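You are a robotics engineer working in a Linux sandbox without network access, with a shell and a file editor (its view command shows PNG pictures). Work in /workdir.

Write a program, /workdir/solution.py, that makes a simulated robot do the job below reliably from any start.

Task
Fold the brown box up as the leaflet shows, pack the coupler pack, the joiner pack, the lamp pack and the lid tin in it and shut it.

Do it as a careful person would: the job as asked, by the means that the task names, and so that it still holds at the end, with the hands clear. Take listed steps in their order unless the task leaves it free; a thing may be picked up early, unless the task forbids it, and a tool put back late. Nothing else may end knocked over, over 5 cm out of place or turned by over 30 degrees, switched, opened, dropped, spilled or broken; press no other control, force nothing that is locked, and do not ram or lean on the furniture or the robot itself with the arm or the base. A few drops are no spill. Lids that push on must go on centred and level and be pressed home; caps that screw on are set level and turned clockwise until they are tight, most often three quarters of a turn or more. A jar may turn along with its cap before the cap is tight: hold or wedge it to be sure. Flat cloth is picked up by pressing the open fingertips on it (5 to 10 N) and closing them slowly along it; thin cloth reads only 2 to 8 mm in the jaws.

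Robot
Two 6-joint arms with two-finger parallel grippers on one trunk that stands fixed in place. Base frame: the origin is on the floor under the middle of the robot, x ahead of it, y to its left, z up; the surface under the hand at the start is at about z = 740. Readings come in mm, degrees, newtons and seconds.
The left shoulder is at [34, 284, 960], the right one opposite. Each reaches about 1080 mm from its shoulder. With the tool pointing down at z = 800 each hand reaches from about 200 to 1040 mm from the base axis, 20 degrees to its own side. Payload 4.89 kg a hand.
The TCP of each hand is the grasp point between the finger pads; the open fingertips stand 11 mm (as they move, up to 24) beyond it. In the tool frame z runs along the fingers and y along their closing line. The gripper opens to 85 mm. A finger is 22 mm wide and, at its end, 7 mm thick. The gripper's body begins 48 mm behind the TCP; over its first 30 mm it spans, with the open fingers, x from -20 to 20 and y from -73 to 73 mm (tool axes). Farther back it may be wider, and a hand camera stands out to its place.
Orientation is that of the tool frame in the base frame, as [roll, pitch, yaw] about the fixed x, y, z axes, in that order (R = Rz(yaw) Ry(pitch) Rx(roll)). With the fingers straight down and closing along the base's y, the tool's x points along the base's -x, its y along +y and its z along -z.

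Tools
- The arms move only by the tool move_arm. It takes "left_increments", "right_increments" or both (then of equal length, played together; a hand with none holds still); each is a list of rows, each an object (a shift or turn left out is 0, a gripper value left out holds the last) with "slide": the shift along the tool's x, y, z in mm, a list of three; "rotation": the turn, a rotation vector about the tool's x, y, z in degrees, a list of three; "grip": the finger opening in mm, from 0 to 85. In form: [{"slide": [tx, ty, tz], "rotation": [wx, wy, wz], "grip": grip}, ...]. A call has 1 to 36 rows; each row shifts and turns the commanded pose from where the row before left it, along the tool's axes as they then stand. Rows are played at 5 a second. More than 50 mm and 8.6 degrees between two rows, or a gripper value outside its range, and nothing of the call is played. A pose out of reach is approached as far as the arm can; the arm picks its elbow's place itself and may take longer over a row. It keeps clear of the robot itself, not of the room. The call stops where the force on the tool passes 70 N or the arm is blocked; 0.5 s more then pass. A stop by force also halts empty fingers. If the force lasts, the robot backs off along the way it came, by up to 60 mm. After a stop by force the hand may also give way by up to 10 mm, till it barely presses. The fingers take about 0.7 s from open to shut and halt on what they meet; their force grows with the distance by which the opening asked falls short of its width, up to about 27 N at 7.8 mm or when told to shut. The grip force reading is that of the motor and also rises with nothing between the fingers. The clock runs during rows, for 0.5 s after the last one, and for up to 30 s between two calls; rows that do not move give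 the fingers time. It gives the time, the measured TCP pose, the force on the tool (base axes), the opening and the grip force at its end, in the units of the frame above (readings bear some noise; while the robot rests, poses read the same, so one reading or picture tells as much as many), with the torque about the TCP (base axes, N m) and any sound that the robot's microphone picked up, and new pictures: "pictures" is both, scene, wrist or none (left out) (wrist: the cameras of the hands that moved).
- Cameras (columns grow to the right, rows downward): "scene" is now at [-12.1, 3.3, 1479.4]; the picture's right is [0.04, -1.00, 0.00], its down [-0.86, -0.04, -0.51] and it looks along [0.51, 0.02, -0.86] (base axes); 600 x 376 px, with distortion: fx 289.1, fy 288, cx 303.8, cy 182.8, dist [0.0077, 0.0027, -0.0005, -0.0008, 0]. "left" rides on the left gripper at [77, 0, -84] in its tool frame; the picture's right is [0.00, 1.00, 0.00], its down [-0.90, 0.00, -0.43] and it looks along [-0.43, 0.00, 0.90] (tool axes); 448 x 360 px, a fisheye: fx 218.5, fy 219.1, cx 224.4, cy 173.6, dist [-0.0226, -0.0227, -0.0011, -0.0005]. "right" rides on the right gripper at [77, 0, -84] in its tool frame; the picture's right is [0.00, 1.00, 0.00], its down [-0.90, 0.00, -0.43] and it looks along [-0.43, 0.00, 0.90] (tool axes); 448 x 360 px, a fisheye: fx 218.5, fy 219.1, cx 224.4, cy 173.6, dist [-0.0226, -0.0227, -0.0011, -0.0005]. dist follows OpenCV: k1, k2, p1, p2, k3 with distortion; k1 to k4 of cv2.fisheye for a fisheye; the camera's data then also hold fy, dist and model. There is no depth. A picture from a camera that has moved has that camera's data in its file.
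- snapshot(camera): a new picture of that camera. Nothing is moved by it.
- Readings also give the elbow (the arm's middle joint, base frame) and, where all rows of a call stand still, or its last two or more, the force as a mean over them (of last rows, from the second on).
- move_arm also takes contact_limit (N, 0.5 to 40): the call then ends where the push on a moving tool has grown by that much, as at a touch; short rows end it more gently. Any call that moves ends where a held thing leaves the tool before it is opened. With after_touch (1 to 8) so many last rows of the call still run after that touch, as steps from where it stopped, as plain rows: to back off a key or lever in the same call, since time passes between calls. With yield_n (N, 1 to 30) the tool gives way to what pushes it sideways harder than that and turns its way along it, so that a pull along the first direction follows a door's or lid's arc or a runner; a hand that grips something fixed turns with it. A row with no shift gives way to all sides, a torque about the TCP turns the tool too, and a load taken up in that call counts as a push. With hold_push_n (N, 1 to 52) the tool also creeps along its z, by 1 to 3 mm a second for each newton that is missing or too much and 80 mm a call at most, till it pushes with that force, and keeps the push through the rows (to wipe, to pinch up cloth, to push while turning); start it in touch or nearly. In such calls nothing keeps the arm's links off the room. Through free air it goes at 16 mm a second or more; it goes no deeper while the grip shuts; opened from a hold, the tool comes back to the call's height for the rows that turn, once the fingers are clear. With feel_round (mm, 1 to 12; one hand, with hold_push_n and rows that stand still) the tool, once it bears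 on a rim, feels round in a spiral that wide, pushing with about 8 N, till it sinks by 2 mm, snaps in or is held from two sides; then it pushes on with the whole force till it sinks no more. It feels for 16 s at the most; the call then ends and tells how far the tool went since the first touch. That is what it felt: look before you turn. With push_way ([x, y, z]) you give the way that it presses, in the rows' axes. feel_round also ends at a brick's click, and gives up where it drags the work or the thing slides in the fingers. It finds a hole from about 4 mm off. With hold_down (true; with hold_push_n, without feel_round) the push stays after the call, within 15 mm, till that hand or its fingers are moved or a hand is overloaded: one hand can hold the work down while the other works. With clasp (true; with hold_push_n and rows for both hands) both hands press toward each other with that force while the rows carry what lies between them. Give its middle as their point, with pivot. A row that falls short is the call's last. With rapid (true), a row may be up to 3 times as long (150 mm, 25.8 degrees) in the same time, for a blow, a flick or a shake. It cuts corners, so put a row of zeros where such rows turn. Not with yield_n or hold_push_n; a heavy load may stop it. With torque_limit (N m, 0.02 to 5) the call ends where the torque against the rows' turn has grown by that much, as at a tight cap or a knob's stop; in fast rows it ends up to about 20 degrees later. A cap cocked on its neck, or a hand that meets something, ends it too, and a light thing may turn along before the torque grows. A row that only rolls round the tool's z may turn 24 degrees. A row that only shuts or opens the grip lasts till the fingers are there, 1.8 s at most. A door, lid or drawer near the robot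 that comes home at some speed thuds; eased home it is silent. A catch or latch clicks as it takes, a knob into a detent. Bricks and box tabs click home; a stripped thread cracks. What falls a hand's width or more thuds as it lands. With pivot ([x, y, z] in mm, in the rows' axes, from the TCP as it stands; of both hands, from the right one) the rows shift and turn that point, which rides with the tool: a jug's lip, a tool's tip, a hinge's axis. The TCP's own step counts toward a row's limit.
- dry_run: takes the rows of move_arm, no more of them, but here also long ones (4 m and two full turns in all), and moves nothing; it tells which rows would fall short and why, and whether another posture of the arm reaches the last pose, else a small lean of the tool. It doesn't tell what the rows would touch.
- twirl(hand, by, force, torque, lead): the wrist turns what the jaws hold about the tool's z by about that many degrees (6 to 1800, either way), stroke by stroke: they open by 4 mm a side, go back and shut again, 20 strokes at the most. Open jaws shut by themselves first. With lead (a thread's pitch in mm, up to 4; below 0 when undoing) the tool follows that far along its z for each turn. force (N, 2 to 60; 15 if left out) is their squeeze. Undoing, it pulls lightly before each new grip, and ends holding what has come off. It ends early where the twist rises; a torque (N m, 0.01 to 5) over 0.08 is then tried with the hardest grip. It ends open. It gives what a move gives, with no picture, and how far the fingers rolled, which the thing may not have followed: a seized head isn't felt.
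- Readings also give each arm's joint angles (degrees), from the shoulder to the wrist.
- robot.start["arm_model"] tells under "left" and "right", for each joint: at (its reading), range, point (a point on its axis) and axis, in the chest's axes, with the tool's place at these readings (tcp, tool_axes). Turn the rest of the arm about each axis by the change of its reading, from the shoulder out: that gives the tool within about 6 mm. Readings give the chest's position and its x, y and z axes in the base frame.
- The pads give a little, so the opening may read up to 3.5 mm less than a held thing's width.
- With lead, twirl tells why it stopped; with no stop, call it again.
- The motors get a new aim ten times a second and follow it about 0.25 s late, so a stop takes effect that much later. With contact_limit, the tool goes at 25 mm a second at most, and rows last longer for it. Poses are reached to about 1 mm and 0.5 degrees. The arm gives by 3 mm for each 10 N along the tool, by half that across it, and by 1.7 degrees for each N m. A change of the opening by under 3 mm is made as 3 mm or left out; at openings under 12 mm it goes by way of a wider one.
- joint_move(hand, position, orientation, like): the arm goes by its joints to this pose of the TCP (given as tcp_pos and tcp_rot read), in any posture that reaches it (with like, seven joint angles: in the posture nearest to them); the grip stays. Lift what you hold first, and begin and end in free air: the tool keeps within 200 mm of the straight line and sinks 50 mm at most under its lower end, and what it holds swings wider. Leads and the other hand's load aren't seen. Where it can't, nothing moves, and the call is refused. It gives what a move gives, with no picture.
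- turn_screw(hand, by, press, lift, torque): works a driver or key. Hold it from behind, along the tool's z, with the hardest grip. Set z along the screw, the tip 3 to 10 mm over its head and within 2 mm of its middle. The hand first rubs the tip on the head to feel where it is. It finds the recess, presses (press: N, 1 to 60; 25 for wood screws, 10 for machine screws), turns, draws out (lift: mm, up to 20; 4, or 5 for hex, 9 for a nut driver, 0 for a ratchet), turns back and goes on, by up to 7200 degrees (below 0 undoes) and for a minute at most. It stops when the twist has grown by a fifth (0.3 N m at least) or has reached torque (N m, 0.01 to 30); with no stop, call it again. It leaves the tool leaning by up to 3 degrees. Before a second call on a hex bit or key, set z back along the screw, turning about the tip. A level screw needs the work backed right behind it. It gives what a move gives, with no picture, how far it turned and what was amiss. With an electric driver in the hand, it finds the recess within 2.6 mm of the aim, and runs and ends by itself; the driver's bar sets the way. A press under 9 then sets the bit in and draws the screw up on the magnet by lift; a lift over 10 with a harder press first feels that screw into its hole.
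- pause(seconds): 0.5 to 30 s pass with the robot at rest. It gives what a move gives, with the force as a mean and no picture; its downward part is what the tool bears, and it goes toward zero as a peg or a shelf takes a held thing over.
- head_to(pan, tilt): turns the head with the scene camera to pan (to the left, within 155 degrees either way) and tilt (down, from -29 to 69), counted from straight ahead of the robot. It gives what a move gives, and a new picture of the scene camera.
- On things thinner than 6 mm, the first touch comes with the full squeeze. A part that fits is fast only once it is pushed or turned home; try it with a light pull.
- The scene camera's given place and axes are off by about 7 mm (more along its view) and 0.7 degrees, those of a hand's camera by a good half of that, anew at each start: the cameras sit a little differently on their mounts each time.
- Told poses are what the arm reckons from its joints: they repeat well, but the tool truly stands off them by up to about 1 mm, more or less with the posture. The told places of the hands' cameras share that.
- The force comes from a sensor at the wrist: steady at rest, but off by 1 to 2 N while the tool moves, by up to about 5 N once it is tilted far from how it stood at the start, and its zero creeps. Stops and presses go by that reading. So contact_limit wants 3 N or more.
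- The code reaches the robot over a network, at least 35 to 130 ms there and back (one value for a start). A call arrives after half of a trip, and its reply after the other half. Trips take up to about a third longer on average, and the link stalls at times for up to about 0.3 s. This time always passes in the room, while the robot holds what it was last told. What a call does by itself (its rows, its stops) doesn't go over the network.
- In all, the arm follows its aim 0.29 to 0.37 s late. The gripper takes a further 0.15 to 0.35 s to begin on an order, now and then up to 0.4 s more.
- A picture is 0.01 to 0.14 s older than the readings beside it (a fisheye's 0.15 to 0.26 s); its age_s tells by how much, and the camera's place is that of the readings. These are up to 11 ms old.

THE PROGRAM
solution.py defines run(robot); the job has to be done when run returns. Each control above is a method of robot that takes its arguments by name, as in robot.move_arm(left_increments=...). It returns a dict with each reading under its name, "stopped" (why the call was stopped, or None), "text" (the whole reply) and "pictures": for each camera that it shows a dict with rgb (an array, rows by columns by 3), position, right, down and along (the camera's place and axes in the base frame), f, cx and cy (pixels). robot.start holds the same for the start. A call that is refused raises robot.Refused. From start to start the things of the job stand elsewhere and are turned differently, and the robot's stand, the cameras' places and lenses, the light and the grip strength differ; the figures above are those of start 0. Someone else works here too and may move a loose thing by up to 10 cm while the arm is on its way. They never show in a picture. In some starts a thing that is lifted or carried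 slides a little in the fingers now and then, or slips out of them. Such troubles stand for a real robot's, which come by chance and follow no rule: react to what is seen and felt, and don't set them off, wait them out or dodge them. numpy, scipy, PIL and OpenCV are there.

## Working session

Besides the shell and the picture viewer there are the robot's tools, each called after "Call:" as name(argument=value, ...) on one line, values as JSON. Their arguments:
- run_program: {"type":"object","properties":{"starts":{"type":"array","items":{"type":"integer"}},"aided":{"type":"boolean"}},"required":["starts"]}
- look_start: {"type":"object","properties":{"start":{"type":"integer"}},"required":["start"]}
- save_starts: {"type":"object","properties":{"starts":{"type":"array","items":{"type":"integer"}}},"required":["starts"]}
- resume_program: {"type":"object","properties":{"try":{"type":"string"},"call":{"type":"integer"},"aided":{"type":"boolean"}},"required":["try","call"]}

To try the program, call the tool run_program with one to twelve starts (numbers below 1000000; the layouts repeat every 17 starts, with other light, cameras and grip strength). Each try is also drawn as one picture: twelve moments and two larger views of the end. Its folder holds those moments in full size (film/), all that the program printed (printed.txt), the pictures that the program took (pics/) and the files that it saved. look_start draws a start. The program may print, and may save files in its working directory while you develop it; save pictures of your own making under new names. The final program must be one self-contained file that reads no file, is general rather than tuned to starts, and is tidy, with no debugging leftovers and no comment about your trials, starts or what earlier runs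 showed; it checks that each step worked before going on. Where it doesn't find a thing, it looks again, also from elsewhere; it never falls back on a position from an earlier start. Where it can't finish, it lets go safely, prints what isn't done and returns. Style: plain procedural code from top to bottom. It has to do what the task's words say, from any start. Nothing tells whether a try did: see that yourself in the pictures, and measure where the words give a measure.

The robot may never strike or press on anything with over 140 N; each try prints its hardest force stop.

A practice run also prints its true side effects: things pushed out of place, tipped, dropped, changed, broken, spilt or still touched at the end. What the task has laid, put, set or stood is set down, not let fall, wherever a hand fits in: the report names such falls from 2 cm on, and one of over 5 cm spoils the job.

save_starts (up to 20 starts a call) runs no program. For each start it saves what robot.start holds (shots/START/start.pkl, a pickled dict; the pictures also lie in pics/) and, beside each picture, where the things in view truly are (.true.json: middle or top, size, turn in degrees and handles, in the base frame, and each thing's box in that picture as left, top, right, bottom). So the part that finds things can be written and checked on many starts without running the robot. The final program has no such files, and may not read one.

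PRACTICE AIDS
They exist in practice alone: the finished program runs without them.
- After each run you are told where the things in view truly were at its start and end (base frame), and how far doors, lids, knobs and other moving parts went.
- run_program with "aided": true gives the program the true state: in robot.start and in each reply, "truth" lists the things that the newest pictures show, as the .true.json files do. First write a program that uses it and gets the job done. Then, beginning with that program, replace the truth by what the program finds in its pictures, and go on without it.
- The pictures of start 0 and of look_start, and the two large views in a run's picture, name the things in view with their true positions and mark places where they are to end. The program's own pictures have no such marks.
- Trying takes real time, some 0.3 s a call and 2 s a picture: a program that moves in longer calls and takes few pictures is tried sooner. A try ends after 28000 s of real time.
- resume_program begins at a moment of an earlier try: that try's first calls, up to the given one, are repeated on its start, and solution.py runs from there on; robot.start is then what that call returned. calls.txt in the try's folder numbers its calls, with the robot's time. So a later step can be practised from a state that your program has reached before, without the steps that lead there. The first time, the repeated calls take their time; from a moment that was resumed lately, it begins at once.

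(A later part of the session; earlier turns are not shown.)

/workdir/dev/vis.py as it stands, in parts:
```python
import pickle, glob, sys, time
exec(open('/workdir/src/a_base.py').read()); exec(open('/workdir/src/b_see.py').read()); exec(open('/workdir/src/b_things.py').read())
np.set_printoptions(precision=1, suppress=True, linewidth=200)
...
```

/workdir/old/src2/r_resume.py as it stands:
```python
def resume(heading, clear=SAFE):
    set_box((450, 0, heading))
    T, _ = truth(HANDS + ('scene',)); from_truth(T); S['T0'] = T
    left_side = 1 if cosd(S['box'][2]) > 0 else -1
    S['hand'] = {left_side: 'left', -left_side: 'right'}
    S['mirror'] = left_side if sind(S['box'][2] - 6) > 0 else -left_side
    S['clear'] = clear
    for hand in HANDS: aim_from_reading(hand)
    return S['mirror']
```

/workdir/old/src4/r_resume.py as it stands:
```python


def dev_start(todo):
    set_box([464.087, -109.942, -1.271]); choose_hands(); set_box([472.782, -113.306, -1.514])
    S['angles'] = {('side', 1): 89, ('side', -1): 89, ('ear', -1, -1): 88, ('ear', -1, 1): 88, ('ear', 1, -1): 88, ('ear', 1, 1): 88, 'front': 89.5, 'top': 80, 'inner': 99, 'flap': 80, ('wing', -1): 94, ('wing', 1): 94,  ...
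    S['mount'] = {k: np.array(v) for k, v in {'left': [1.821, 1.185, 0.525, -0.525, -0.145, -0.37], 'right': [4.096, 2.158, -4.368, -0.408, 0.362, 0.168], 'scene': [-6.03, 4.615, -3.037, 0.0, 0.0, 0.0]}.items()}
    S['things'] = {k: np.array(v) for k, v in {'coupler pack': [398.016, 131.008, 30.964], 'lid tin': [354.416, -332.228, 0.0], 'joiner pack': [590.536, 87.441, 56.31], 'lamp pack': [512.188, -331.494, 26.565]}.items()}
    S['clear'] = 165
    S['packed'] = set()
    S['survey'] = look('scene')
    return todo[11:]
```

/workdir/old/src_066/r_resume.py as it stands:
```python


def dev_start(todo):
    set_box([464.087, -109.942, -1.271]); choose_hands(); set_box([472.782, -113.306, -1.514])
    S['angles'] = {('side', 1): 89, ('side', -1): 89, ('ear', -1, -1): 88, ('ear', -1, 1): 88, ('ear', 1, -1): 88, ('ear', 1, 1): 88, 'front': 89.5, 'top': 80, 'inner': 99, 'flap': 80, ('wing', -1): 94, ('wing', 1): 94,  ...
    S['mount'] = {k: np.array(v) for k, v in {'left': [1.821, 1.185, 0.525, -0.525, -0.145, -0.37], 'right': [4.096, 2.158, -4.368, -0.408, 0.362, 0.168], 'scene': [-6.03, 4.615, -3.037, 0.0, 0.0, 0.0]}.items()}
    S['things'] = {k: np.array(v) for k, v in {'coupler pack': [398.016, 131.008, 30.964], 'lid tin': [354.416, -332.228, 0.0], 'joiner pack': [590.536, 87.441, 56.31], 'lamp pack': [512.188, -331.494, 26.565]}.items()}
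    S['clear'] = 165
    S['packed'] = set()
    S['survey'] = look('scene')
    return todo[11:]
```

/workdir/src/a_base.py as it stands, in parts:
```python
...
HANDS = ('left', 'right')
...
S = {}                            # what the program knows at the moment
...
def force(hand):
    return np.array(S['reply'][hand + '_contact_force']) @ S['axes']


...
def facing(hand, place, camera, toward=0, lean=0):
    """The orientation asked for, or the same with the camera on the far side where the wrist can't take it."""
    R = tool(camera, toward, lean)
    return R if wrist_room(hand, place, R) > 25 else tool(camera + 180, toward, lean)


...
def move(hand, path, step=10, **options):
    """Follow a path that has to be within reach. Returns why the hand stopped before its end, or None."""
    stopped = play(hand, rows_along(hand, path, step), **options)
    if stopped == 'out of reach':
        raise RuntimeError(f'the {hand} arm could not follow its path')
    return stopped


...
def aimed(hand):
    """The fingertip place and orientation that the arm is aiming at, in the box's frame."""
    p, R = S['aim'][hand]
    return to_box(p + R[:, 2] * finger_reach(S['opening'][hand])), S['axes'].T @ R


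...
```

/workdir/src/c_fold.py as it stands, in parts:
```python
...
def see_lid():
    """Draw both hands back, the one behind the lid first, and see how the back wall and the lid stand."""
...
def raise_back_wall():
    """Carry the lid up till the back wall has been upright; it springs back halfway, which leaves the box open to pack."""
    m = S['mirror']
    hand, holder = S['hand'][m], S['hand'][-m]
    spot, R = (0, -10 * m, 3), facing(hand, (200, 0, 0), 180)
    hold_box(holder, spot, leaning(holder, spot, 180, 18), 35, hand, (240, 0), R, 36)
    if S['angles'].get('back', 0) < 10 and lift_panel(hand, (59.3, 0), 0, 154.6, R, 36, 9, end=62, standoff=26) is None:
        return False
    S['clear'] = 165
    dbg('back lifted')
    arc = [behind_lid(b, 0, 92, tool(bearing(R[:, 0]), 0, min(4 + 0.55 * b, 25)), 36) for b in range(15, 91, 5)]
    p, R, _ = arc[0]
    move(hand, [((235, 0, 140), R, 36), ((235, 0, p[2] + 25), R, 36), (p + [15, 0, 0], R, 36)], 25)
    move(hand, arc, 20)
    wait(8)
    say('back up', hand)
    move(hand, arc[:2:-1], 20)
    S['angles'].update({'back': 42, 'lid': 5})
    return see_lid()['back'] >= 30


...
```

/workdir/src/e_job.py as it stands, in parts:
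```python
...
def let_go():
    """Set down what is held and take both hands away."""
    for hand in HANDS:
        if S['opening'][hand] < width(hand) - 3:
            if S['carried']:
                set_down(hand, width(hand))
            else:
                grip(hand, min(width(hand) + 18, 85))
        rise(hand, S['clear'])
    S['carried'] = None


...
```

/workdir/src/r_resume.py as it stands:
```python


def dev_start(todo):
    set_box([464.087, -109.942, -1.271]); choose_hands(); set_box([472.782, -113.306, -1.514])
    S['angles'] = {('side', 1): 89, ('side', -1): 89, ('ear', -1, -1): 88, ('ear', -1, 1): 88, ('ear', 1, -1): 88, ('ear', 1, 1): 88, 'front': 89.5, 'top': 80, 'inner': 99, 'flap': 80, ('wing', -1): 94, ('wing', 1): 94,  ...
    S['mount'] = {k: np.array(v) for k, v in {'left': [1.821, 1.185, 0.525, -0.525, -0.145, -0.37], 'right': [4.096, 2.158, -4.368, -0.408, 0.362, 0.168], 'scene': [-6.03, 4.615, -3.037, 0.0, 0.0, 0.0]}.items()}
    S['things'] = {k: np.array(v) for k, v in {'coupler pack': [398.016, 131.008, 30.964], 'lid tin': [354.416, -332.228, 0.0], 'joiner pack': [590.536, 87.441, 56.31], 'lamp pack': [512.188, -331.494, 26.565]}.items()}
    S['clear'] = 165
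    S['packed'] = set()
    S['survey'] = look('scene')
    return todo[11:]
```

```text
truly, at the start (base frame, mm): brown box middle [634.0, -9.0, 741.0], turned -41.0 degrees; coupler pack middle [361.0, 76.0, 749.0], turned 122.0 degrees; brown box inside top [635.0, -8.0, 743.0], turned -41.0 degrees; joiner pack middle [458.0, 99.0, 749.0], turned -108.0 degrees; lamp pack middle [857.0, -75.0, 749.0], turned -135.0 degrees; lid tin middle [729.0, -230.0, 749.0], turned -30.0 degrees; brown box left back ear middle [600.0, 127.0, 741.0], turned to 0.0 degrees (shut 90.0, open 0.0); brown box right front ear middle [666.0, -147.0, 741.0], turned to -0.0 degrees (shut 90.0, open 0.0); brown box left lid wing middle [660.0, 181.0, 741.0], turned to 0.0 degrees (shut 90.0, open 0.0); brown box left side middle [547.0, 65.0, 741.0], turned to 0.0 degrees (shut 90.0, open 0.0); brown box right side middle [721.0, -83.0, 741.0], turned to 0.0 degrees (shut 90.0, open 0.0); brown box inner wall middle [548.0, -110.0, 741.0], turned to -0.0 degrees (shut 90.0, open 0.0); brown box left front ear middle [493.0, 1.0, 741.0], turned to -0.0 degrees (shut 90.0, open 0.0); brown box wall top middle [564.0, -91.0, 741.0], turned to -0.0 degrees (shut 90.0, open 0.0); brown box front wall middle [581.0, -71.0, 741.0], turned to -0.0 degrees (shut 90.0, open 0.0); folded red t-shirt middle [903.0, -352.0, 771.0], turned 46.0 degrees
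truly, at the end (base frame, mm): brown box wall top middle [672.0, -60.0, 787.0], turned to 76.5 degrees (shut 90.0, open 0.0); brown box front wall middle [671.0, -64.0, 764.0], turned to 89.5 degrees (shut 90.0, open 0.0); brown box inner wall middle [672.0, -57.0, 766.0], turned to 102.4 degrees (shut 90.0, open 0.0); brown box lid flap middle [672.0, -52.0, 768.0], turned to 86.7 degrees (shut 90.0, open 0.0); brown box back wall middle [681.0, 55.0, 764.0], turned to 87.2 degrees (shut 90.0, open 0.0); brown box left side middle [585.0, 3.0, 764.0], turned to 89.6 degrees (shut 90.0, open 0.0); brown box lid middle [677.0, 3.0, 786.0], turned to 92.9 degrees (shut 90.0, open 0.0); box leaflet middle [904.0, 309.0, 873.0], turned -61.0 degrees; brown box right side middle [767.0, -12.0, 764.0], turned to 89.6 degrees (shut 90.0, open 0.0); folded red t-shirt middle [903.0, -352.0, 771.0], turned 46.0 degrees; folded red t-shirt middle [901.0, -340.0, 750.0], turned 44.0 degrees
truly, parts that move: brown box left back ear turns from 90 (shut) to 0 (open) degrees: 0 at the start, -1.5 to 153.5 on the way, 90 at the end; brown box right front ear turns from 90 (shut) to 0 (open) degrees: -0 at the start, -2.7 to 153.5 on the way, 89.6 at the end; brown box left lid wing turns from 90 (shut) to 0 (open) degrees: 0 at the start, 0 to 162.4 on the way, 93 at the end; brown box left side turns from 90 (shut) to 0 (open) degrees: 0 at the start, 0 to 135 on the way, 89.6 at the end; brown box right side turns from 90 (shut) to 0 (open) degrees: 0 at the start, 0 to 135.7 on the way, 89.6 at the end; brown box inner wall turns from 90 (shut) to 0 (open) degrees: -0 at the start, -0 to 145.3 on the way, 102.4 at the end; brown box left front ear turns from 90 (shut) to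 0 (open) degrees: -0 at the start, -1.5 to 149.3 on the way, 89.6 at the end; brown box wall top turns from 90 (shut) to 0 (open) degrees: -0 at the start, -0.1 to 77 on the way, 76.5 at the end
Trouble while trying to fold the first two ears in: the left arm could not follow its path
The box is folded, packed and shut.

start 212: the program ran to its end; ended at 1009 s after 594 calls; force stops 0; side effects: none; picture: runs/071_start212/film.png
truly, at the start (base frame, mm): brown box middle [454.0, -80.0, 741.0], turned -103.0 degrees; coupler pack middle [350.0, 120.0, 749.0], turned -113.0 degrees; brown box inside top [455.0, -81.0, 743.0], turned -103.0 degrees; joiner pack middle [466.0, 138.0, 749.0], turned -170.0 degrees; lamp pack middle [443.0, -296.0, 749.0], turned -169.0 degrees; lid tin middle [358.0, -246.0, 749.0], turned 76.0 degrees; brown box right lid wing middle [587.0, -217.0, 741.0], turned to 0.0 degrees (shut 90.0, open 0.0); brown box right back ear middle [507.0, -209.0, 741.0], turned to 0.0 degrees (shut 90.0, open 0.0); brown box left side middle [480.0, 31.0, 741.0], turned to 0.0 degrees (shut 90.0, open 0.0); brown box left back ear middle [559.0, 12.0, 741.0], turned to 0.0 degrees (shut 90.0, open 0.0); brown box left front ear middle [397.0, 50.0, 741.0], turned to -0.0 degrees (shut 90.0, open 0.0); brown box left lid wing middle [634.0, -16.0, 741.0], turned to 0.0 degrees (shut 90.0, open 0.0); brown box lid flap middle [678.0, -132.0, 741.0], turned to 0.0 degrees (shut 90.0, open 0.0); brown box lid middle [608.0, -116.0, 741.0], turned to -0.0 degrees (shut 90.0, open 0.0); brown box right side middle [428.0, -191.0, 741.0], turned to 0.0 degrees (shut 90.0, open 0.0); folded red t-shirt middle [390.0, -537.0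, 771.0], turned 1.0 degrees
truly, at the end (base frame, mm): brown box wall top middle [470.0, 12.0, 787.0], turned to 79.5 degrees (shut 90.0, open 0.0); brown box front wall middle [469.0, 15.0, 764.0], turned to 89.5 degrees (shut 90.0, open 0.0); folded red t-shirt middle [390.0, -537.0, 771.0], turned 1.0 degrees; brown box inner wall middle [471.0, 8.0, 766.0], turned to 99.4 degrees (shut 90.0, open 0.0); brown box back wall middle [500.0, -100.0, 764.0], turned to 87.2 degrees (shut 90.0, open 0.0); brown box lid flap middle [472.0, 4.0, 767.0], turned to 86.4 degrees (shut 90.0, open 0.0); folded red t-shirt middle [397.0, -527.0, 750.0], turned -1.0 degrees; brown box lid middle [487.0, -49.0, 786.0], turned to 93.2 degrees (shut 90.0, open 0.0); brown box right side middle [396.0, -66.0, 764.0], turned to 89.6 degrees (shut 90.0, open 0.0); brown box left side middle [573.0, -18.0, 764.0], turned to 89.6 degrees (shut 90.0, open 0.0)
truly, parts that move: brown box right lid wing turns from 90 (shut) to 0 (open) degrees: 0 at the start, 0 to 166.4 on the way, 95 at the end; brown box right back ear turns from 90 (shut) to 0 (open) degrees: 0 at the start, -2.3 to 160.5 on the way, 89.4 at the end; brown box left side turns from 90 (shut) to 0 (open) degrees: 0 at the start, 0 to 136.1 on the way, 89.6 at the end; brown box left back ear turns from 90 (shut) to 0 (open) degrees: 0 at the start, -3.5 to 152 on the way, 89.4 at the end; brown box left front ear turns from 90 (shut) to 0 (open) degrees: -0 at the start, -3.5 to 147.9 on the way, 89.6 at the end; brown box left lid wing turns from 90 (shut) to 0 (open) degrees: 0 at the start, 0 to 163.7 on the way, 93.5 at the end; brown box lid flap turns from 90 (shut) to 0 (open) degrees: 0 at the start,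 -0.1 to 134 on the way, 86.4 at the end; brown box lid turns from 90 (shut) to 0 (open) degrees: -0 at the start, -0.2 to 93.2 on the way, 93.2 at the end
The box is folded, packed and shut.

start 213: the program ran to its end; ended at 1042 s after 586 calls; force stops 0; side effects: none; picture: runs/071_start213/film.png
truly, at the start (base frame, mm): brown box middle [493.0, 78.0, 741.0], turned -58.0 degrees; coupler pack middle [516.0, 302.0, 749.0], turned 99.0 degrees; brown box inside top [495.0, 79.0, 743.0], turned -58.0 degrees; joiner pack middle [447.0, 383.0, 749.0], turned -31.0 degrees; lamp pack middle [595.0, -121.0, 749.0], turned 53.0 degrees; lid tin middle [376.0, -123.0, 749.0], turned 47.0 degrees; brown box right front ear middle [482.0, -64.0, 741.0], turned to -0.0 degrees (shut 90.0, open 0.0); brown box right side middle [554.0, -19.0, 741.0], turned to 0.0 degrees (shut 90.0, open 0.0); folded red t-shirt middle [440.0, -337.0, 771.0], turned 1.0 degrees; brown box right back ear middle [622.0, 24.0, 741.0], turned to 0.0 degrees (shut 90.0, open 0.0); folded red t-shirt middle [447.0, -328.0, 750.0], turned -1.0 degrees; brown box left lid wing middle [575.0, 251.0, 741.0], turned to 0.0 degrees (shut 90.0, open 0.0); brown box right lid wing middle [684.0, 75.0, 741.0], turned to 0.0 degrees (shut 90.0, open 0.0); brown box front wall middle [424.0, 34.0, 741.0], turned to -0.0 degrees (shut 90.0, open 0.0); brown box left back ear middle [502.0, 217.0, 741.0], turned to 0.0 degrees (shut 90.0, open 0.0); brown box wall top middle [402.0, 21.0, 741.0], turned to -0.0 degrees (shut 90.0, open 0.0)
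truly, at the end (base frame, mm): folded red t-shirt middle [440.0, -337.0, 771.0], turned 1.0 degrees; folded red t-shirt middle [447.0, -328.0, 750.0], turned -1.0 degrees; brown box wall top middle [517.0, -10.0, 787.0], turned to 76.6 degrees (shut 90.0, open 0.0); brown box front wall middle [516.0, -13.0, 764.0], turned to 89.5 degrees (shut 90.0, open 0.0); brown box inner wall middle [517.0, -6.0, 766.0], turned to 102.3 degrees (shut 90.0, open 0.0); brown box lid flap middle [519.0, -2.0, 769.0], turned to 86.9 degrees (shut 90.0, open 0.0); brown box back wall middle [545.0, 103.0, 764.0], turned to 87.2 degrees (shut 90.0, open 0.0); brown box left lid wing middle [448.0, 69.0, 770.0], turned to 94.6 degrees (shut 90.0, open 0.0); brown box lid middle [532.0, 51.0, 787.0], turned to 92.7 degrees (shut 90.0, open 0.0); brown box left side middle [441.0, 67.0, 764.0], turned to 89.6 degrees (shut 90.0, open 0.0); brown box right side middle [619.0, 22.0, 764.0], turned to 89.6 degrees (shut 90.0, open 0.0); red t-shirt middle [834.0, -450.0, 743.0], its own corners (two of the hem, then the upper outer ends) [[574.0, -268.0, 742.0], [574.0, -632.0, 745.0], [961.0, -724.0, 745.0], [961.0, -176.0, 743.0]], the middle of its top edge [1058.0, -450.0, 742.0], 100% lying open
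truly, parts that move: brown box right front ear turns from 90 (shut) to 0 (open) degrees: -0 at the start, -2.6 to 153.8 on the way, 89.6 at the end; brown box right side turns from 90 (shut) to 0 (open) degrees: 0 at the start, 0 to 135.7 on the way, 89.6 at the end; brown box right back ear turns from 90 (shut) to 0 (open) degrees: 0 at the start, -2.6 to 155.8 on the way, 89.4 at the end; brown box left lid wing turns from 90 (shut) to 0 (open) degrees: 0 at the start, 0 to 165.5 on the way, 94.6 at the end; brown box right lid wing turns from 90 (shut) to 0 (open) degrees: 0 at the start, 0 to 165 on the way, 94.2 at the end; brown box front wall turns from 90 (shut) to 0 (open) degrees: -0 at the start, -0.1 to 90.6 on the way, 89.5 at the end; brown box left back ear turns from 90 (shut) to 0 (open) degrees: 0 at the start, -1.4 to 154.2 on the way, 89.4 at the end; brown box wall top turns from 90 (shut) to 0 (open) degrees: -0 at the start, -0.1 to 79.3 on the way, 76.6 at the end
The box is folded, packed and shut.

start 214: the program ran to its end; ended at 1202 s after 734 calls; force stops 2, the hardest at 70 N; side effects: none; picture: runs/071_start214/film.png
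truly, at the start (base frame, mm): brown box middle [409.0, 80.0, 741.0], turned -76.0 degrees; coupler pack middle [311.0, 306.0, 749.0], turned -118.0 degrees; brown box inside top [411.0, 80.0, 743.0], turned -76.0 degrees; joiner pack middle [524.0, 302.0, 749.0], turned 81.0 degrees; lamp pack middle [505.0, -134.0, 749.0], turned 114.0 degrees; lid tin middle [371.0, -184.0, 749.0], turned 79.0 degrees; brown box right back ear middle [515.0, -12.0, 741.0], turned to 0.0 degrees (shut 90.0, open 0.0); brown box right lid wing middle [590.0, 17.0, 741.0], turned to 0.0 degrees (shut 90.0, open 0.0); brown box right side middle [436.0, -31.0, 741.0], turned to 0.0 degrees (shut 90.0, open 0.0); brown box left lid wing middle [542.0, 218.0, 741.0], turned to 0.0 degrees (shut 90.0, open 0.0); brown box left back ear middle [462.0, 210.0, 741.0], turned to 0.0 degrees (shut 90.0, open 0.0); brown box left side middle [383.0, 191.0, 741.0], turned to 0.0 degrees (shut 90.0, open 0.0); brown box right front ear middle [354.0, -51.0, 741.0], turned to -0.0 degrees (shut 90.0, open 0.0); brown box back wall middle [489.0, 99.0, 741.0], turned to -0.0 degrees (shut 90.0, open 0.0); brown box lid middle [563.0, 117.0, 741.0], turned to -0.0 degrees (shut 90.0, open 0.0); brown box lid flap middle [633.0, 134.0, 741.0], turned to 0.0 degrees (shut 90.0, open 0.0)
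truly, at the end (base frame, mm): brown box left side middle [536.0, -7.0, 764.0], turned to 89.6 degrees (shut 90.0, open 0.0); brown box right side middle [546.0, 176.0, 764.0], turned to 89.6 degrees (shut 90.0, open 0.0); folded red t-shirt middle [390.0, -387.0, 771.0], turned 1.0 degrees; folded red t-shirt middle [397.0, -378.0, 750.0], turned -1.0 degrees; brown box lid middle [534.0, 85.0, 786.0], turned to 93.6 degrees (shut 90.0, open 0.0); brown box wall top middle [597.0, 82.0, 787.0], turned to 76.9 degrees (shut 90.0, open 0.0); brown box back wall middle [481.0, 88.0, 764.0], turned to 87.3 degrees (shut 90.0, open 0.0); brown box inner wall middle [593.0, 82.0, 766.0], turned to 102.0 degrees (shut 90.0, open 0.0); brown box front wall middle [600.0, 82.0, 764.0], turned to 89.5 degrees (shut 90.0, open 0.0); red t-shirt middle [784.0, -500.0, 743.0], its own corners (two of the hem, then the upper outer ends) [[524.0, -318.0, 742.0], [524.0, -682.0, 745.0], [911.0, -774.0, 745.0], [911.0, -226.0, 743.0]], the middle of its top edge [1008.0, -500.0, 742.0], 100% lying open
truly, parts that move: brown box right back ear turns from 90 (shut) to 0 (open) degrees: 0 at the start, -2.5 to 154 on the way, 89.9 at the end; brown box right lid wing turns from 90 (shut) to 0 (open) degrees: 0 at the start, -0.4 to 165.9 on the way, 94.9 at the end; brown box right side turns from 90 (shut) to 0 (open) degrees: 0 at the start, 0 to 135.6 on the way, 89.6 at the end; brown box left lid wing turns from 90 (shut) to 0 (open) degrees: 0 at the start, 0 to 166.2 on the way, 95 at the end; brown box left back ear turns from 90 (shut) to 0 (open) degrees: 0 at the start, -4 to 154.1 on the way, 89.4 at the end; brown box left side turns from 90 (shut) to 0 (open) degrees: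 0 at the start, 0 to 136.4 on the way, 89.6 at the end; brown box right front ear turns from 90 (shut) to 0 (open) degrees: -0 at the start, -2.5 to 155 on the way, 89.6 at the end; brown box back wall turns from 90 (shut) to 0 (open) degrees: -0 at the start, -0.2 to 90.6 on the way, 87.3 at the end
The box is folded, packed and shut.

start 215: the program ran to its end; ended at 1086 s after 681 calls; force stops 5, the hardest at 70 N; side effects: none; picture: runs/071_start215/film.png
truly, at the start (base frame, mm): brown box middle [487.0, 105.0, 741.0], turned -85.0 degrees; coupler pack middle [344.0, 282.0, 749.0], turned -179.0 degrees; brown box inside top [489.0, 105.0, 743.0], turned -85.0 degrees; joiner pack middle [515.0, 348.0, 749.0], turned -18.0 degrees; lamp pack middle [560.0, -124.0, 749.0], turned 54.0 degrees; lid tin middle [336.0, -112.0, 749.0], turned -114.0 degrees; brown box right back ear middle [579.0, -1.0, 741.0], turned to 0.0 degrees (shut 90.0, open 0.0); brown box right lid wing middle [657.0, 17.0, 741.0], turned to 0.0 degrees (shut 90.0, open 0.0); brown box right side middle [498.0, -9.0, 741.0], turned to 0.0 degrees (shut 90.0, open 0.0); brown box right front ear middle [414.0, -17.0, 741.0], turned to -0.0 degrees (shut 90.0, open 0.0); box leaflet middle [880.0, 75.0, 873.0], turned -81.0 degrees; brown box lid middle [645.0, 120.0, 741.0], turned to -0.0 degrees (shut 90.0, open 0.0); brown box back wall middle [569.0, 112.0, 741.0], turned to -0.0 degrees (shut 90.0, open 0.0); brown box lid flap middle [717.0, 126.0, 741.0], turned to 0.0 degrees (shut 90.0, open 0.0); brown box left lid wing middle [638.0, 223.0, 741.0], turned to 0.0 degrees (shut 90.0, open 0.0); brown box left back ear middle [558.0, 226.0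, 741.0], turned to 0.0 degrees (shut 90.0, open 0.0)
truly, at the end (base frame, mm): brown box middle [632.0, 120.0, 741.0], turned 91.0 degrees; coupler pack middle [325.0, 307.0, 749.0], turned -180.0 degrees; brown box inside top [631.0, 120.0, 743.0], turned 91.0 degrees; joiner pack middle [515.0, 348.0, 749.0], turned -18.0 degrees; lamp pack middle [526.0, -163.0, 749.0], turned 76.0 degrees; lid tin middle [336.0, -112.0, 749.0], turned -114.0 degrees; brown box lid flap middle [450.0, 116.0, 839.0], turned to 78.1 degrees (shut 90.0, open 0.0); brown box wall top middle [688.0, 121.0, 787.0], turned to 76.7 degrees (shut 90.0, open 0.0); brown box lid middle [489.0, 117.0, 793.0], turned to 1.8 degrees (shut 90.0, open 0.0); brown box inner wall middle [685.0, 121.0, 766.0], turned to 102.2 degrees (shut 90.0, open 0.0); brown box front wall middle [692.0, 121.0, 764.0], turned to 89.5 degrees (shut 90.0, open 0.0); brown box right front ear middle [687.0, 185.0, 765.0], turned to 89.6 degrees (shut 90.0, open 0.0); brown box left lid wing middle [497.0, 32.0, 809.0], turned to 94.6 degrees (shut 90.0, open 0.0); brown box right lid wing middle [494.0, 203.0, 809.0], turned to 94.7 degrees (shut 90.0, open 0.0); brown box right side middle [630.0, 212.0, 764.0], turned to 88.5 degrees (shut 90.0, open 0.0); brown box right back ear middle [574.0, 186.0, 765.0], turned to 87.3 degrees (shut 90.0, open 0.0)
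truly, parts that move: brown box right back ear turns from 90 (shut) to 0 (open) degrees: 0 at the start, -2.4 to 154.3 on the way, 87.3 at the end; brown box right lid wing turns from 90 (shut) to 0 (open) degrees: 0 at the start, 0 to 165.5 on the way, 94.7 at the end; brown box right side turns from 90 (shut) to 0 (open) degrees: 0 at the start, 0 to 135.6 on the way, 88.5 at the end; brown box right front ear turns from 90 (shut) to 0 (open) degrees: -0 at the start, -2.4 to 152.9 on the way, 89.6 at the end; brown box lid turns from 90 (shut) to 0 (open) degrees: -0 at the start, -0.2 to 15.7 on the way, 1.8 at the end; brown box back wall turns from 90 (shut) to 0 (open) degrees: -0 at the start, -0.2 to 80.9 on the way, 30.6 at the end; brown box lid flap turns from 90 (shut) to 0 (open) degrees: 0 at the start, 0 to 132.2 on the way, 78.1 at the end; brown box left lid wing turns from 90 (shut) to 0 (open) degrees: 0 at the start, -0.2 to 165.7 on the way, 94.6 at the end
Trouble while trying to raise the back wall: the right arm could not follow its path
Not done: raise the back wall; pack the things; shut the lid

start 216: the program ran to its end; ended at 1136 s after 683 calls; force stops 0; side effects: none; picture: runs/071_start216/film.png
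truly, at the start (base frame, mm): brown box middle [623.0, -49.0, 741.0], turned -34.0 degrees; coupler pack middle [570.0, 201.0, 749.0], turned -52.0 degrees; brown box inside top [624.0, -48.0, 743.0], turned -34.0 degrees; joiner pack middle [463.0, 87.0, 749.0], turned -5.0 degrees; lamp pack middle [896.0, -49.0, 749.0], turned -171.0 degrees; lid tin middle [816.0, -159.0, 749.0], turned -73.0 degrees; brown box inner wall middle [549.0, -160.0, 741.0], turned to -0.0 degrees (shut 90.0, open 0.0); brown box wall top middle [563.0, -139.0, 741.0], turned to -0.0 degrees (shut 90.0, open 0.0); brown box front wall middle [577.0, -117.0, 741.0], turned to -0.0 degrees (shut 90.0, open 0.0); brown box left front ear middle [481.0, -56.0, 741.0], turned to -0.0 degrees (shut 90.0, open 0.0); brown box right front ear middle [671.0, -182.0, 741.0], turned to -0.0 degrees (shut 90.0, open 0.0); brown box left side middle [528.0, 14.0, 741.0], turned to 0.0 degrees (shut 90.0, open 0.0); brown box right side middle [718.0, -112.0, 741.0], turned to 0.0 degrees (shut 90.0, open 0.0); brown box left lid wing middle [625.0, 142.0, 741.0], turned to 0.0 degrees (shut 90.0, open 0.0); brown box left back ear middle [573.0, 82.0, 741.0], turned to 0.0 degrees (shut 90.0, open 0.0); brown box back wall middle [668.0, 19.0, 741.0], turned to -0.0 degrees (shut 90.0, open 0.0)
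truly, at the end (base frame, mm): brown box right side middle [679.0, 43.0, 764.0], turned to 89.6 degrees (shut 90.0, open 0.0); brown box left side middle [685.0, -141.0, 764.0], turned to 89.6 degrees (shut 90.0, open 0.0); brown box back wall middle [622.0, -51.0, 764.0], turned to 87.3 degrees (shut 90.0, open 0.0); brown box lid middle [675.0, -49.0, 786.0], turned to 93.6 degrees (shut 90.0, open 0.0); brown box wall top middle [738.0, -47.0, 787.0], turned to 74.1 degrees (shut 90.0, open 0.0); brown box inner wall middle [734.0, -47.0, 766.0], turned to 104.7 degrees (shut 90.0, open 0.0); folded red t-shirt middle [903.0, -352.0, 771.0], turned 46.0 degrees; box leaflet middle [926.0, 304.0, 873.0], turned -51.0 degrees; folded red t-shirt middle [901.0, -340.0, 750.0], turned 44.0 degrees
truly, parts that move: brown box inner wall turns from 90 (shut) to 0 (open) degrees: -0 at the start, -0 to 143.9 on the way, 104.7 at the end; brown box wall top turns from 90 (shut) to 0 (open) degrees: -0 at the start, -0.1 to 79.3 on the way, 74.1 at the end; brown box front wall turns from 90 (shut) to 0 (open) degrees: -0 at the start, -0.3 to 90.6 on the way, 89.6 at the end; brown box left front ear turns from 90 (shut) to 0 (open) degrees: -0 at the start, -2.2 to 153.6 on the way, 89.6 at the end; brown box right front ear turns from 90 (shut) to 0 (open) degrees: -0 at the start, -4.8 to 154.1 on the way, 89.6 at the end; brown box left side turns from 90 (shut) to 0 (open) degrees: 0 at the start, 0 to 135.4 on the way, 89.6 at the end; brown box right side turns from 90 (shut) to 0 (open) degrees: 0 at the start, 0 to 136.7 on the way, 89.6 at the end; brown box left lid wing turns from 90 (shut) to 0 (open) degrees: 0 at the start, 0 to 166.4 on the way, 95.1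 at the end
Trouble while trying to roll the inner wall over and click its tabs home: the left arm could not follow its path
The box is folded, packed and shut.

start 222: the program ran to its end; ended at 1055 s after 594 calls; force stops 0; side effects: none; picture: runs/071_start222/film.png
truly, at the start (base frame, mm): brown box middle [463.0, -20.0, 741.0], turned 118.0 degrees; coupler pack middle [286.0, 218.0, 749.0], turned 138.0 degrees; brown box inside top [462.0, -20.0, 743.0], turned 118.0 degrees; joiner pack middle [288.0, 105.0, 749.0], turned -80.0 degrees; lamp pack middle [556.0, -216.0, 749.0], turned -88.0 degrees; lid tin middle [251.0, -219.0, 749.0], turned -34.0 degrees; brown box left side middle [518.0, -120.0, 741.0], turned to 0.0 degrees (shut 90.0, open 0.0); brown box left back ear middle [446.0, -158.0, 741.0], turned to 0.0 degrees (shut 90.0, open 0.0); brown box left front ear middle [592.0, -80.0, 741.0], turned to -0.0 degrees (shut 90.0, open 0.0); brown box left lid wing middle [371.0, -187.0, 741.0], turned to 0.0 degrees (shut 90.0, open 0.0); brown box right front ear middle [483.0, 121.0, 741.0], turned to -0.0 degrees (shut 90.0, open 0.0); box leaflet middle [784.0, 63.0, 873.0], turned -92.0 degrees; brown box inner wall middle [580.0, 44.0, 741.0], turned to 0.0 degrees (shut 90.0, open 0.0); brown box back wall middle [391.0, -58.0, 741.0], turned to -0.0 degrees (shut 90.0, open 0.0); brown box wall top middle [558.0, 32.0, 741.0], turned to -0.0 degrees (shut 90.0, open 0.0); brown box front wall middle [535.0, 19.0, 741.0], turned to -0.0 degrees (shut 90.0, open 0.0)
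truly, at the end (base frame, mm): folded red t-shirt middle [340.0, -437.0, 771.0], turned 1.0 degrees; folded red t-shirt middle [347.0, -428.0, 750.0], turned -1.0 degrees; brown box right side middle [487.0, 51.0, 764.0], turned to 89.6 degrees (shut 90.0, open 0.0); brown box left side middle [498.0, -132.0, 764.0], turned to 89.6 degrees (shut 90.0, open 0.0); brown box lid middle [485.0, -41.0, 786.0], turned to 93.5 degrees (shut 90.0, open 0.0); brown box wall top middle [548.0, -38.0, 787.0], turned to 78.6 degrees (shut 90.0, open 0.0); brown box back wall middle [432.0, -44.0, 764.0], turned to 87.3 degrees (shut 90.0, open 0.0); brown box inner wall middle [545.0, -38.0, 766.0], turned to 100.3 degrees (shut 90.0, open 0.0); brown box front wall middle [552.0, -37.0, 764.0], turned to 89.5 degrees (shut 90.0, open 0.0); box leaflet middle [784.0, 63.0, 873.0], turned -92.0 degrees; red t-shirt middle [734.0, -550.0, 743.0], its own corners (two of the hem, then the upper outer ends) [[474.0, -368.0, 742.0], [474.0, -732.0, 745.0], [861.0, -824.0, 745.0], [861.0, -276.0, 743.0]], the middle of its top edge [958.0, -550.0, 742.0], 100% lying open
truly, parts that move: brown box left side turns from 90 (shut) to 0 (open) degrees: 0 at the start, 0 to 135.7 on the way, 89.6 at the end; brown box left back ear turns from 90 (shut) to 0 (open) degrees: 0 at the start, -2.7 to 153.3 on the way, 90 at the end; brown box left front ear turns from 90 (shut) to 0 (open) degrees: -0 at the start, -2.7 to 152.4 on the way, 89.6 at the end; brown box left lid wing turns from 90 (shut) to 0 (open) degrees: 0 at the start, -0.2 to 166.8 on the way, 95.5 at the end; brown box right front ear turns from 90 (shut) to 0 (open) degrees: -0 at the start, -3.9 to 154.9 on the way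, 89.6 at the end; brown box inner wall turns from 90 (shut) to 0 (open) degrees: 0 at the start, 0 to 143.5 on the way, 100.3 at the end; brown box back wall turns from 90 (shut) to 0 (open) degrees: -0 at the start, -0.8 to 90.6 on the way, 87.3 at the end; brown box wall top turns from 90 (shut) to 0 (open) degrees: -0 at the start, -0.1 to 81.1 on the way, 78.6 at the end
The box is folded, packed and shut.

start 230: the program ran to its end; ended at 1156 s after 629 calls; force stops 0; side effects: none; picture: runs/071_start230/film.png
truly, at the start (base frame, mm): brown box middle [493.0, 78.0, 741.0], turned -58.0 degrees; coupler pack middle [516.0, 302.0, 749.0], turned 99.0 degrees; brown box inside top [495.0, 79.0, 743.0], turned -58.0 degrees; joiner pack middle [447.0, 383.0, 749.0], turned -31.0 degrees; lamp pack middle [595.0, -121.0, 749.0], turned 53.0 degrees; lid tin middle [376.0, -123.0, 749.0], turned 47.0 degrees; brown box right side middle [554.0, -19.0, 741.0], turned to 0.0 degrees (shut 90.0, open 0.0); brown box right back ear middle [622.0, 24.0, 741.0], turned to 0.0 degrees (shut 90.0, open 0.0); brown box right front ear middle [482.0, -64.0, 741.0], turned to -0.0 degrees (shut 90.0, open 0.0); brown box right lid wing middle [684.0, 75.0, 741.0], turned to 0.0 degrees (shut 90.0, open 0.0); brown box left lid wing middle [575.0, 251.0, 741.0], turned to 0.0 degrees (shut 90.0, open 0.0); brown box back wall middle [563.0, 121.0, 741.0], turned to -0.0 degrees (shut 90.0, open 0.0); brown box front wall middle [424.0, 34.0, 741.0], turned to -0.0 degrees (shut 90.0, open 0.0); brown box lid middle [627.0, 162.0, 741.0], turned to -0.0 degrees (shut 90.0, open 0.0); brown box left back ear middle [502.0, 217.0, 741.0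], turned to 0.0 degrees (shut 90.0, open 0.0); brown box wall top middle [402.0, 21.0, 741.0], turned to -0.0 degrees (shut 90.0, open 0.0)
truly, at the end (base frame, mm): folded red t-shirt middle [440.0, -337.0, 771.0], turned 1.0 degrees; folded red t-shirt middle [447.0, -328.0, 750.0], turned -1.0 degrees; brown box wall top middle [556.0, 10.0, 787.0], turned to 77.1 degrees (shut 90.0, open 0.0); brown box front wall middle [556.0, 7.0, 764.0], turned to 89.5 degrees (shut 90.0, open 0.0); brown box back wall middle [543.0, 125.0, 764.0], turned to 87.2 degrees (shut 90.0, open 0.0); brown box inner wall middle [556.0, 14.0, 766.0], turned to 101.7 degrees (shut 90.0, open 0.0); brown box lid middle [549.0, 73.0, 786.0], turned to 93.0 degrees (shut 90.0, open 0.0); brown box left side middle [459.0, 55.0, 764.0], turned to 89.6 degrees (shut 90.0, open 0.0); brown box right side middle [641.0, 76.0, 764.0], turned to 89.6 degrees (shut 90.0, open 0.0); red t-shirt middle [834.0, -450.0, 743.0], its own corners (two of the hem, then the upper outer ends) [[574.0, -268.0, 742.0], [574.0, -632.0, 745.0], [961.0, -724.0, 745.0], [961.0, -176.0, 743.0]], the middle of its top edge [1058.0, -450.0, 742.0], 100% lying open
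truly, parts that move: brown box right side turns from 90 (shut) to 0 (open) degrees: 0 at the start, 0 to 136.1 on the way, 89.6 at the end; brown box right back ear turns from 90 (shut) to 0 (open) degrees: 0 at the start, -3.5 to 154 on the way, 89.4 at the end; brown box right front ear turns from 90 (shut) to 0 (open) degrees: -0 at the start, -3.5 to 152.4 on the way, 89.6 at the end; brown box right lid wing turns from 90 (shut) to 0 (open) degrees: 0 at the start, 0 to 164.5 on the way, 94.1 at the end; brown box left lid wing turns from 90 (shut) to 0 (open) degrees: 0 at the start, 0 to 160.8 on the way, 92 at the end; brown box back wall turns from 90 (shut) to 0 (open) degrees: -0 at the start, -0.3 to 90.6 on the way, 87.2 at the end; brown box front wall turns from 90 (shut) to 0 (open) degrees: -0 at the start, -0.3 to 90.6 on the way, 89.5 at the end; brown box lid turns from 90 (shut) to 0 (open) degrees: -0 at the start, -0.1 to 93 on the way, 93 at the end
The box is folded, packed and shut.
```

```bash
cd /workdir && for k in 207 214 215; do echo "## $k $(grep TURNED runs/071_start$k/log.txt)"; grep -n "!!\|===\|~~\|TROUBLE" runs/071_start$k/log.txt | grep -v "held thing" | grep -B1 "!!\|~~\|TROUBLE" | cut -c1-210; done; echo; grep -m1 -A22 "raise the back" runs/071_start215/log.txt | cut -c1-200
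```

```text
## 207 TURNED [ 521. -108.  -85.]
8:[105] !! | r [-152.1  -26.4    2.6] F[ 0.7 -2.3  4.8] w0 STOP stopped in row 12 (right hand): the force on the tool passed its limit at 70 N (the readings are from after th
--
43:[417] === fold the first two ears in 
51:   ~~ ['right hand out of reach, approached as far as the arm can: row 2 (row 2: the arm would meet the other arm; short by 14.0 mm and 0.0 degrees)']
53:   ~~ ['right hand out of reach, approached as far as the arm can: row 1 (row 1: the arm would meet the other arm; short by 13.0 mm and 2.0 degrees)']
55:   ~~ ['right hand out of reach, approached as far as the arm can: row 1 (row 1: the arm would meet the other arm; short by 13.0 mm and 4.0 degrees)']
## 214 TURNED [525.  83. 177.]
3:[17] !! | l [-151.8    3.5    2.8] F[0.2 0.1 3.5] w0 STOP stopped in row 15 (left hand): the force on the tool passed its limit at 70 N (the readings are from after the
8:[84] !! | l [-147.2   54.4    3. ] F[0.1 1.2 3.8] w0 STOP stopped in row 10 (left hand): the force on the tool passed its limit at 70 N (the readings are from after the
## 215 TURNED [543. 113. 187.]
7:[86] !! | l [-152.9   15.     3. ] F[ 0.2 -1.2  4.7] w0 STOP stopped in row 16 (left hand): the force on the tool passed its limit at 70 N (the readings are from after the
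10:[121] !! | l [-153.   -12.1    2.8] F[ 0.4 -0.1  4.1] w0 STOP stopped in row 14 (left hand): the force on the tool passed its limit at 70 N (the readings are from after the
12:[138] !! | l [-152.9    6.4    2.8] F[ 0.5 -1.6  5.6] w0 STOP stopped in row 17 (left hand): the force on the tool passed its limit at 70 N (the readings are from after the
15:[170] !! | l [-139.4  -88.4    0. ] F[ 0.3  0.5 -0.2] w0 STOP stopped in row 6 (left hand): the force on the tool passed its limit at 70 N (the readings are from after the 
16:[172] !! | l [-149.3   -4.2    3.1] F[-0.1 -0.5  2.6] w0 STOP stopped in row 6 (left hand): the force on the tool passed its limit at 70 N (the readings are from after the 
--
149:[960] === raise the back wall 
156:   ~~ ['right hand out of reach, approached as far as the arm can: row 16 (row 16: the arm would meet the other arm; short by 3.0 mm and 0.0 degrees)']
157:TROUBLE RuntimeError('the right arm could not follow its path')

[960] === raise the back wall 
    find d39 0.92 moved [-0.7 -0.1 -0.3] err [-0.4  0.1  0.2]  FW=90 IW=102 LBE=88 LS=89 RBE=87 RLW=95 RS=89 WT=77
[970] hold | l [ 0.6 -9.6  5.9] F[ 6.7 -1.5 33.4] w20 
    find d40 0.80 moved [ 0.5 -0.6 -0.3] err [ 0.2  0.7 -0.1]  FW=90 IW=102 LBE=88 LLW=95 LS=89 flap=78 RBE=87 RS=88 WT=77
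[985] catch, edge off -0.5 | r [224.4  -0.5   0.4] F[ 7.6 -1.6  6.2] w36 
[987] lifted | r [140.9  -0.1 135.6] F[2.1 0.3 0.6] w36 
     back lifted BW=14 FW=90 IW=102 LBE=88 LS=88 flap=78 RBE=87 RS=88 WT=77 [ 1.2  0.7 -0.1]
   ~~ ['right hand out of reach, approached as far as the arm can: row 16 (row 16: the arm would meet the other arm; short by 3.0 mm and 0.0 degrees)']
TROUBLE RuntimeError('the right arm could not follow its path')
     FAILED BW=81 FW=90 IW=102 LBE=89 LLW=95 LS=88 lid=11 flap=78 RBE=89 RLW=95 RS=88 WT=77 [ 1.2  0.7 -0.1]
[1000] === raise the back wall 
    rival 0.26 0.43 [ 82.    2.1 359.6]
    find d42 0.43 moved [82.   2.1 -0.4] err [-7.8 -0.3 -0.5] BAD BW=32 IW=102 LBE=88 LLW=95 lid=2 flap=78 RBE=87 RLW=95 RS=88 WT=77
    rival 0.52 0.51 [-7.5 -0.2  1.3]
    find d44 0.52 moved [-7.5 -0.   1. ] err [-0.4 -0.3  0.6]  BW=32 FW=90 IW=102 LBE=88 LS=88 lid=2 RBE=87 RLW=95 RS=88 WT=77
[1017] hold | l [-0.1 -9.3  5.8] F[ 8.  -0.3 32.6] w20 
    rival 0.4 0.38 [25.  -1.3 -0.2]
    find d46 0.40 moved [ 0.9 -1.7 -0.1] err [-0.2  1.4  0.4]  BW=32 FW=90 IW=102 LBE=88 LFE=90 LS=88 lid=2 flap=78 RBE=87 RS=88 WT=77
[1037] no edge | r [209.7  -0.2   0.5] F[1.5 1.  2.6] w36 
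     FAILED BW=31 FW=90 IW=102 LBE=88 LFE=90 LS=88 lid=2 flap=78 RBE=87 RS=88 WT=77 [0.8 1.4 0.4]
[1044] === raise the back wall 
    rival 0.54 0.56 [ 2.9  1.6 -1.2]
    find d48 0.54 moved [ 2.2  1.5 -0.6] err [-1.4 -0.1 -0.2]  BW=31 FW=90 IW=102 LBE=88 LS=88 lid=2 RBE=87 RLW=95 RS=88 WT=77
```

View /workdir/runs/071_start215/film.png

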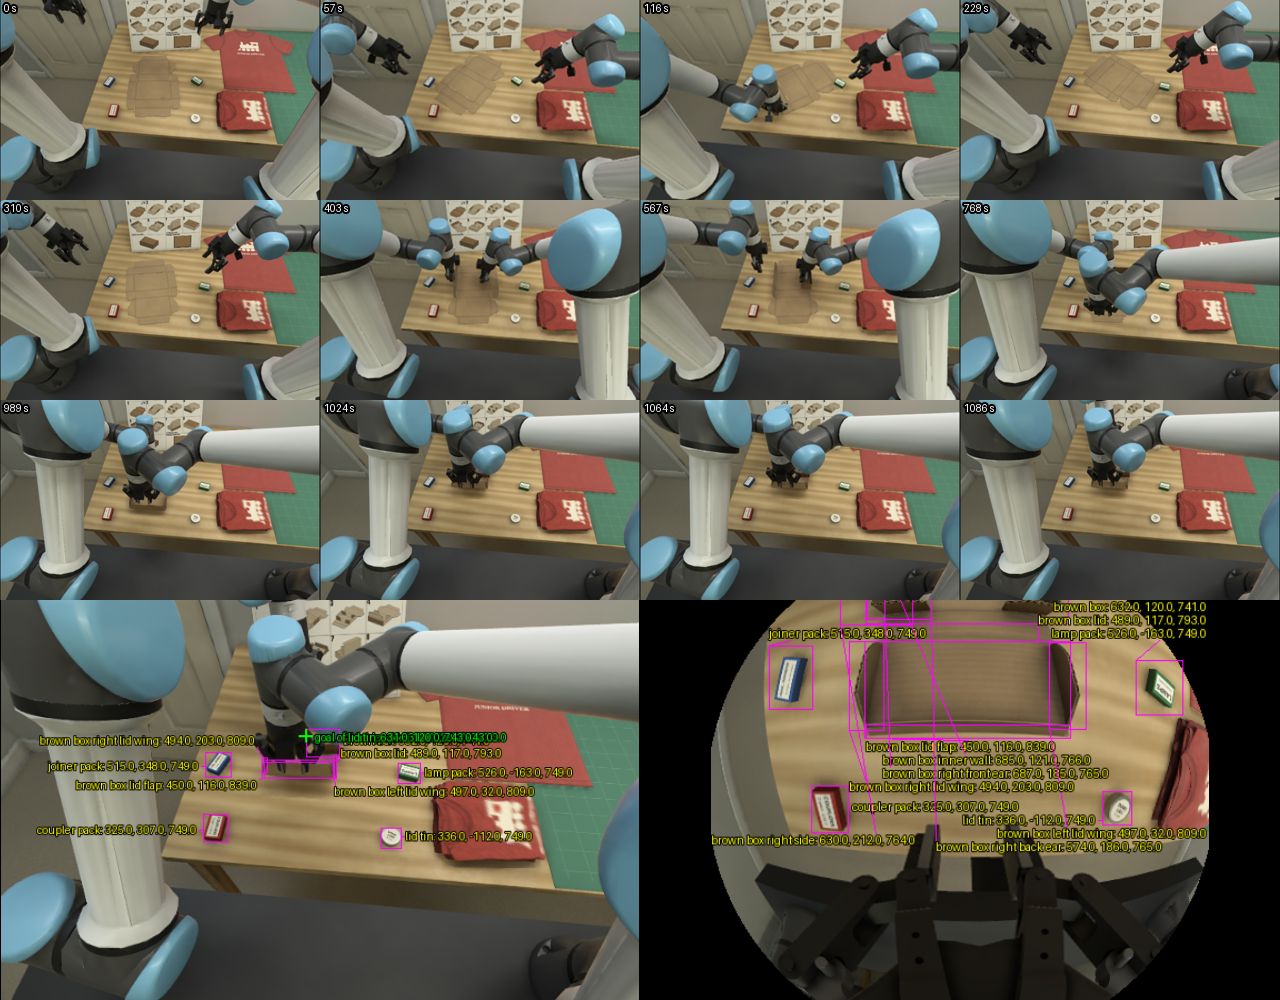

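```bash
cd /workdir && for k in 204 208 216 213 230; do echo "## $k $(grep TURNED runs/071_start$k/log.txt)"; grep -n "===\|~~\|TROUBLE" runs/071_start$k/log.txt | grep -B1 "~~\|TROUBLE" | sed 's/ hand out of reach, approached as far as the arm can//' | cut -c1-170; done
python3 - <<'E'
def sub(f, pairs):
    s = open(f).read()
    for a, b in pairs:
        assert s.count(a) == 1, (a, s.count(a))
        s = s.replace(a, b)
    open(f, 'w').write(s)
sub('/workdir/src/a_base.py', [('''    if stopped == 'out of reach':
        raise RuntimeError(f'the {hand} arm could not follow its path')
    return stopped
''', '''    if stopped != 'out of reach':
        return stopped
    if np.linalg.norm(aimed(hand)[0] - path[-1][0]) > 6:
        raise RuntimeError(f'the {hand} arm could not follow its path')
    return None
''')])
sub('/workdir/src/c_fold.py', [('''    spot, R = (0, -10 * m, 3), facing(hand, (200, 0, 0), 180)
''', '''    spot, R = (0, -10 * m, 3), facing(hand, (200, 0, 0), 180)
    if 'back' in S['angles']:
        see_lid()
'''), ('''    S['clear'] = 165
''', '''    S['clear'] = 165
    S['angles'].setdefault('back', 24)
''')])
sub('/workdir/src/e_job.py', [('''    """Set down what is held and take both hands away."""
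    for hand in HANDS:
''', '''    """Set down what is held and take both hands away, last the one that pins the box."""
    for hand in sorted(HANDS, key=lambda each: force(each)[2]):
''')])
E
```

```text
## 204 TURNED [483. -75.  77.]
37:[327] === fold the first two ears in 
46:   ~~ ['left: row 5 (row 5: the arm would meet the other arm; short by 12.0 mm and 0.0 degrees)']
47:TROUBLE RuntimeError('the left arm could not follow its path')
49:   ~~ ['left: row 1 (row 1: the arm would meet the other arm; short by 19.0 mm and 1.0 degrees)']
50:   ~~ ['left: row 3 (row 3: the arm would meet the other arm; short by 17.0 mm and 1.0 degrees)']
51:   ~~ ['left: row 1 (row 1: the arm would meet the other arm; short by 15.0 mm and 3.0 degrees)']
## 208 TURNED [658.   1.  85.]
32:[248] === fold the first two ears in 
41:   ~~ ['left: row 5 (row 5: the arm would meet the other arm; short by 19.0 mm and 0.0 degrees)']
42:TROUBLE RuntimeError('the left arm could not follow its path')
44:   ~~ ['left: row 1 (row 1: the arm would meet the other arm; short by 22.0 mm and 1.0 degrees)']
45:   ~~ ['left: row 3 (row 3: the arm would meet the other arm; short by 22.0 mm and 1.0 degrees)']
46:   ~~ ['left: row 1 (row 1: the arm would meet the other arm; short by 22.0 mm and 4.0 degrees)']
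## 216 TURNED [658. -48. 182.]
75:[550] === roll the inner wall over and click its tabs home 
83:   ~~ ['left: row 2 (row 2: joint 3 at its end (1 is at the shoulder); short by 5.0 mm and 0.0 degrees)']
84:TROUBLE RuntimeError('the left arm could not follow its path')
## 213 TURNED [515.  46.  82.]
33:[269] === fold the first two ears in 
42:   ~~ ['left: row 2 (row 2: the arm would meet the other arm; short by 15.0 mm and 0.0 degrees)']
44:   ~~ ['left: row 1 (row 1: the arm would meet the other arm; short by 15.0 mm and 2.0 degrees)']
46:   ~~ ['left: row 1 (row 1: the arm would meet the other arm; short by 14.0 mm and 4.0 degrees)']
## 230 TURNED [532.  66.  96.]
49:[372] === fold the other two ears in 
58:   ~~ ['right: row 2 (row 2: the arm would meet the other arm; short by 18.0 mm and 0.0 degrees)']
60:   ~~ ['right: row 1 (row 1: the arm would meet the other arm; short by 19.0 mm and 2.0 degrees)']
62:   ~~ ['right: row 1 (row 1: the arm would meet the other arm; short by 19.0 mm and 4.0 degrees)']
```

```bash
cd /workdir && cat > src/x.py <<'E'

_wait = wait
def wait(seconds):
    if seconds == 8 and not S.get('forced'):
        S['forced'] = True
        raise RuntimeError('forced break-off')
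    _wait(seconds)
E
python3 dev/rs.py 071_start215 960.4 10 '' x.py; tail -22 solution.py | cut -c1-260
```

```text
call ['575', '959.9', 's', 'snapshot']
    T, _ = snap(cams.split())
    log('    ', msg, creases(T), box_error(T))
def dev_start(todo):
    return todo


def dev_start(todo):
    set_box([544.367, 113.411, -173.375]); choose_hands(); set_box([555.07, 119.042, -178.534])
    S['angles'] = {('side', -1): 89, ('side', 1): 89, ('ear', 1, -1): 88, ('ear', 1, 1): 88, ('ear', -1, -1): 88, ('ear', -1, 1): 88, 'front': 89.5, 'top': 80, 'inner': 99, 'flap': 80, ('wing', 1): 94, ('wing', -1): 94}
    S['mount'] = {k: np.array(v) for k, v in {'left': [1.088, 1.246, 2.677, -0.096, -0.313, -0.087], 'right': [-5.514, -1.213, -3.717, 0.189, -0.368, -0.114], 'scene': [-1.255, -8.108, 4.967, 0.0, 0.0, 0.0]}.items()}
    S['things'] = {k: np.array(v) for k, v in {'coupler pack': [325.42, 306.303, 180.0], 'lid tin': [338.348, -112.856, 0.0], 'joiner pack': [516.421, 348.339, 161.565], 'lamp pack': [526.435, -161.479, 77.471]}.items()}
    S['clear'] = 115
    S['packed'] = set()
    S['survey'] = look('scene')
    return todo[10:]

_wait = wait
def wait(seconds):
    if seconds == 8 and not S.get('forced'):
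        S['forced'] = True
        raise RuntimeError('forced break-off')
    _wait(seconds)
```

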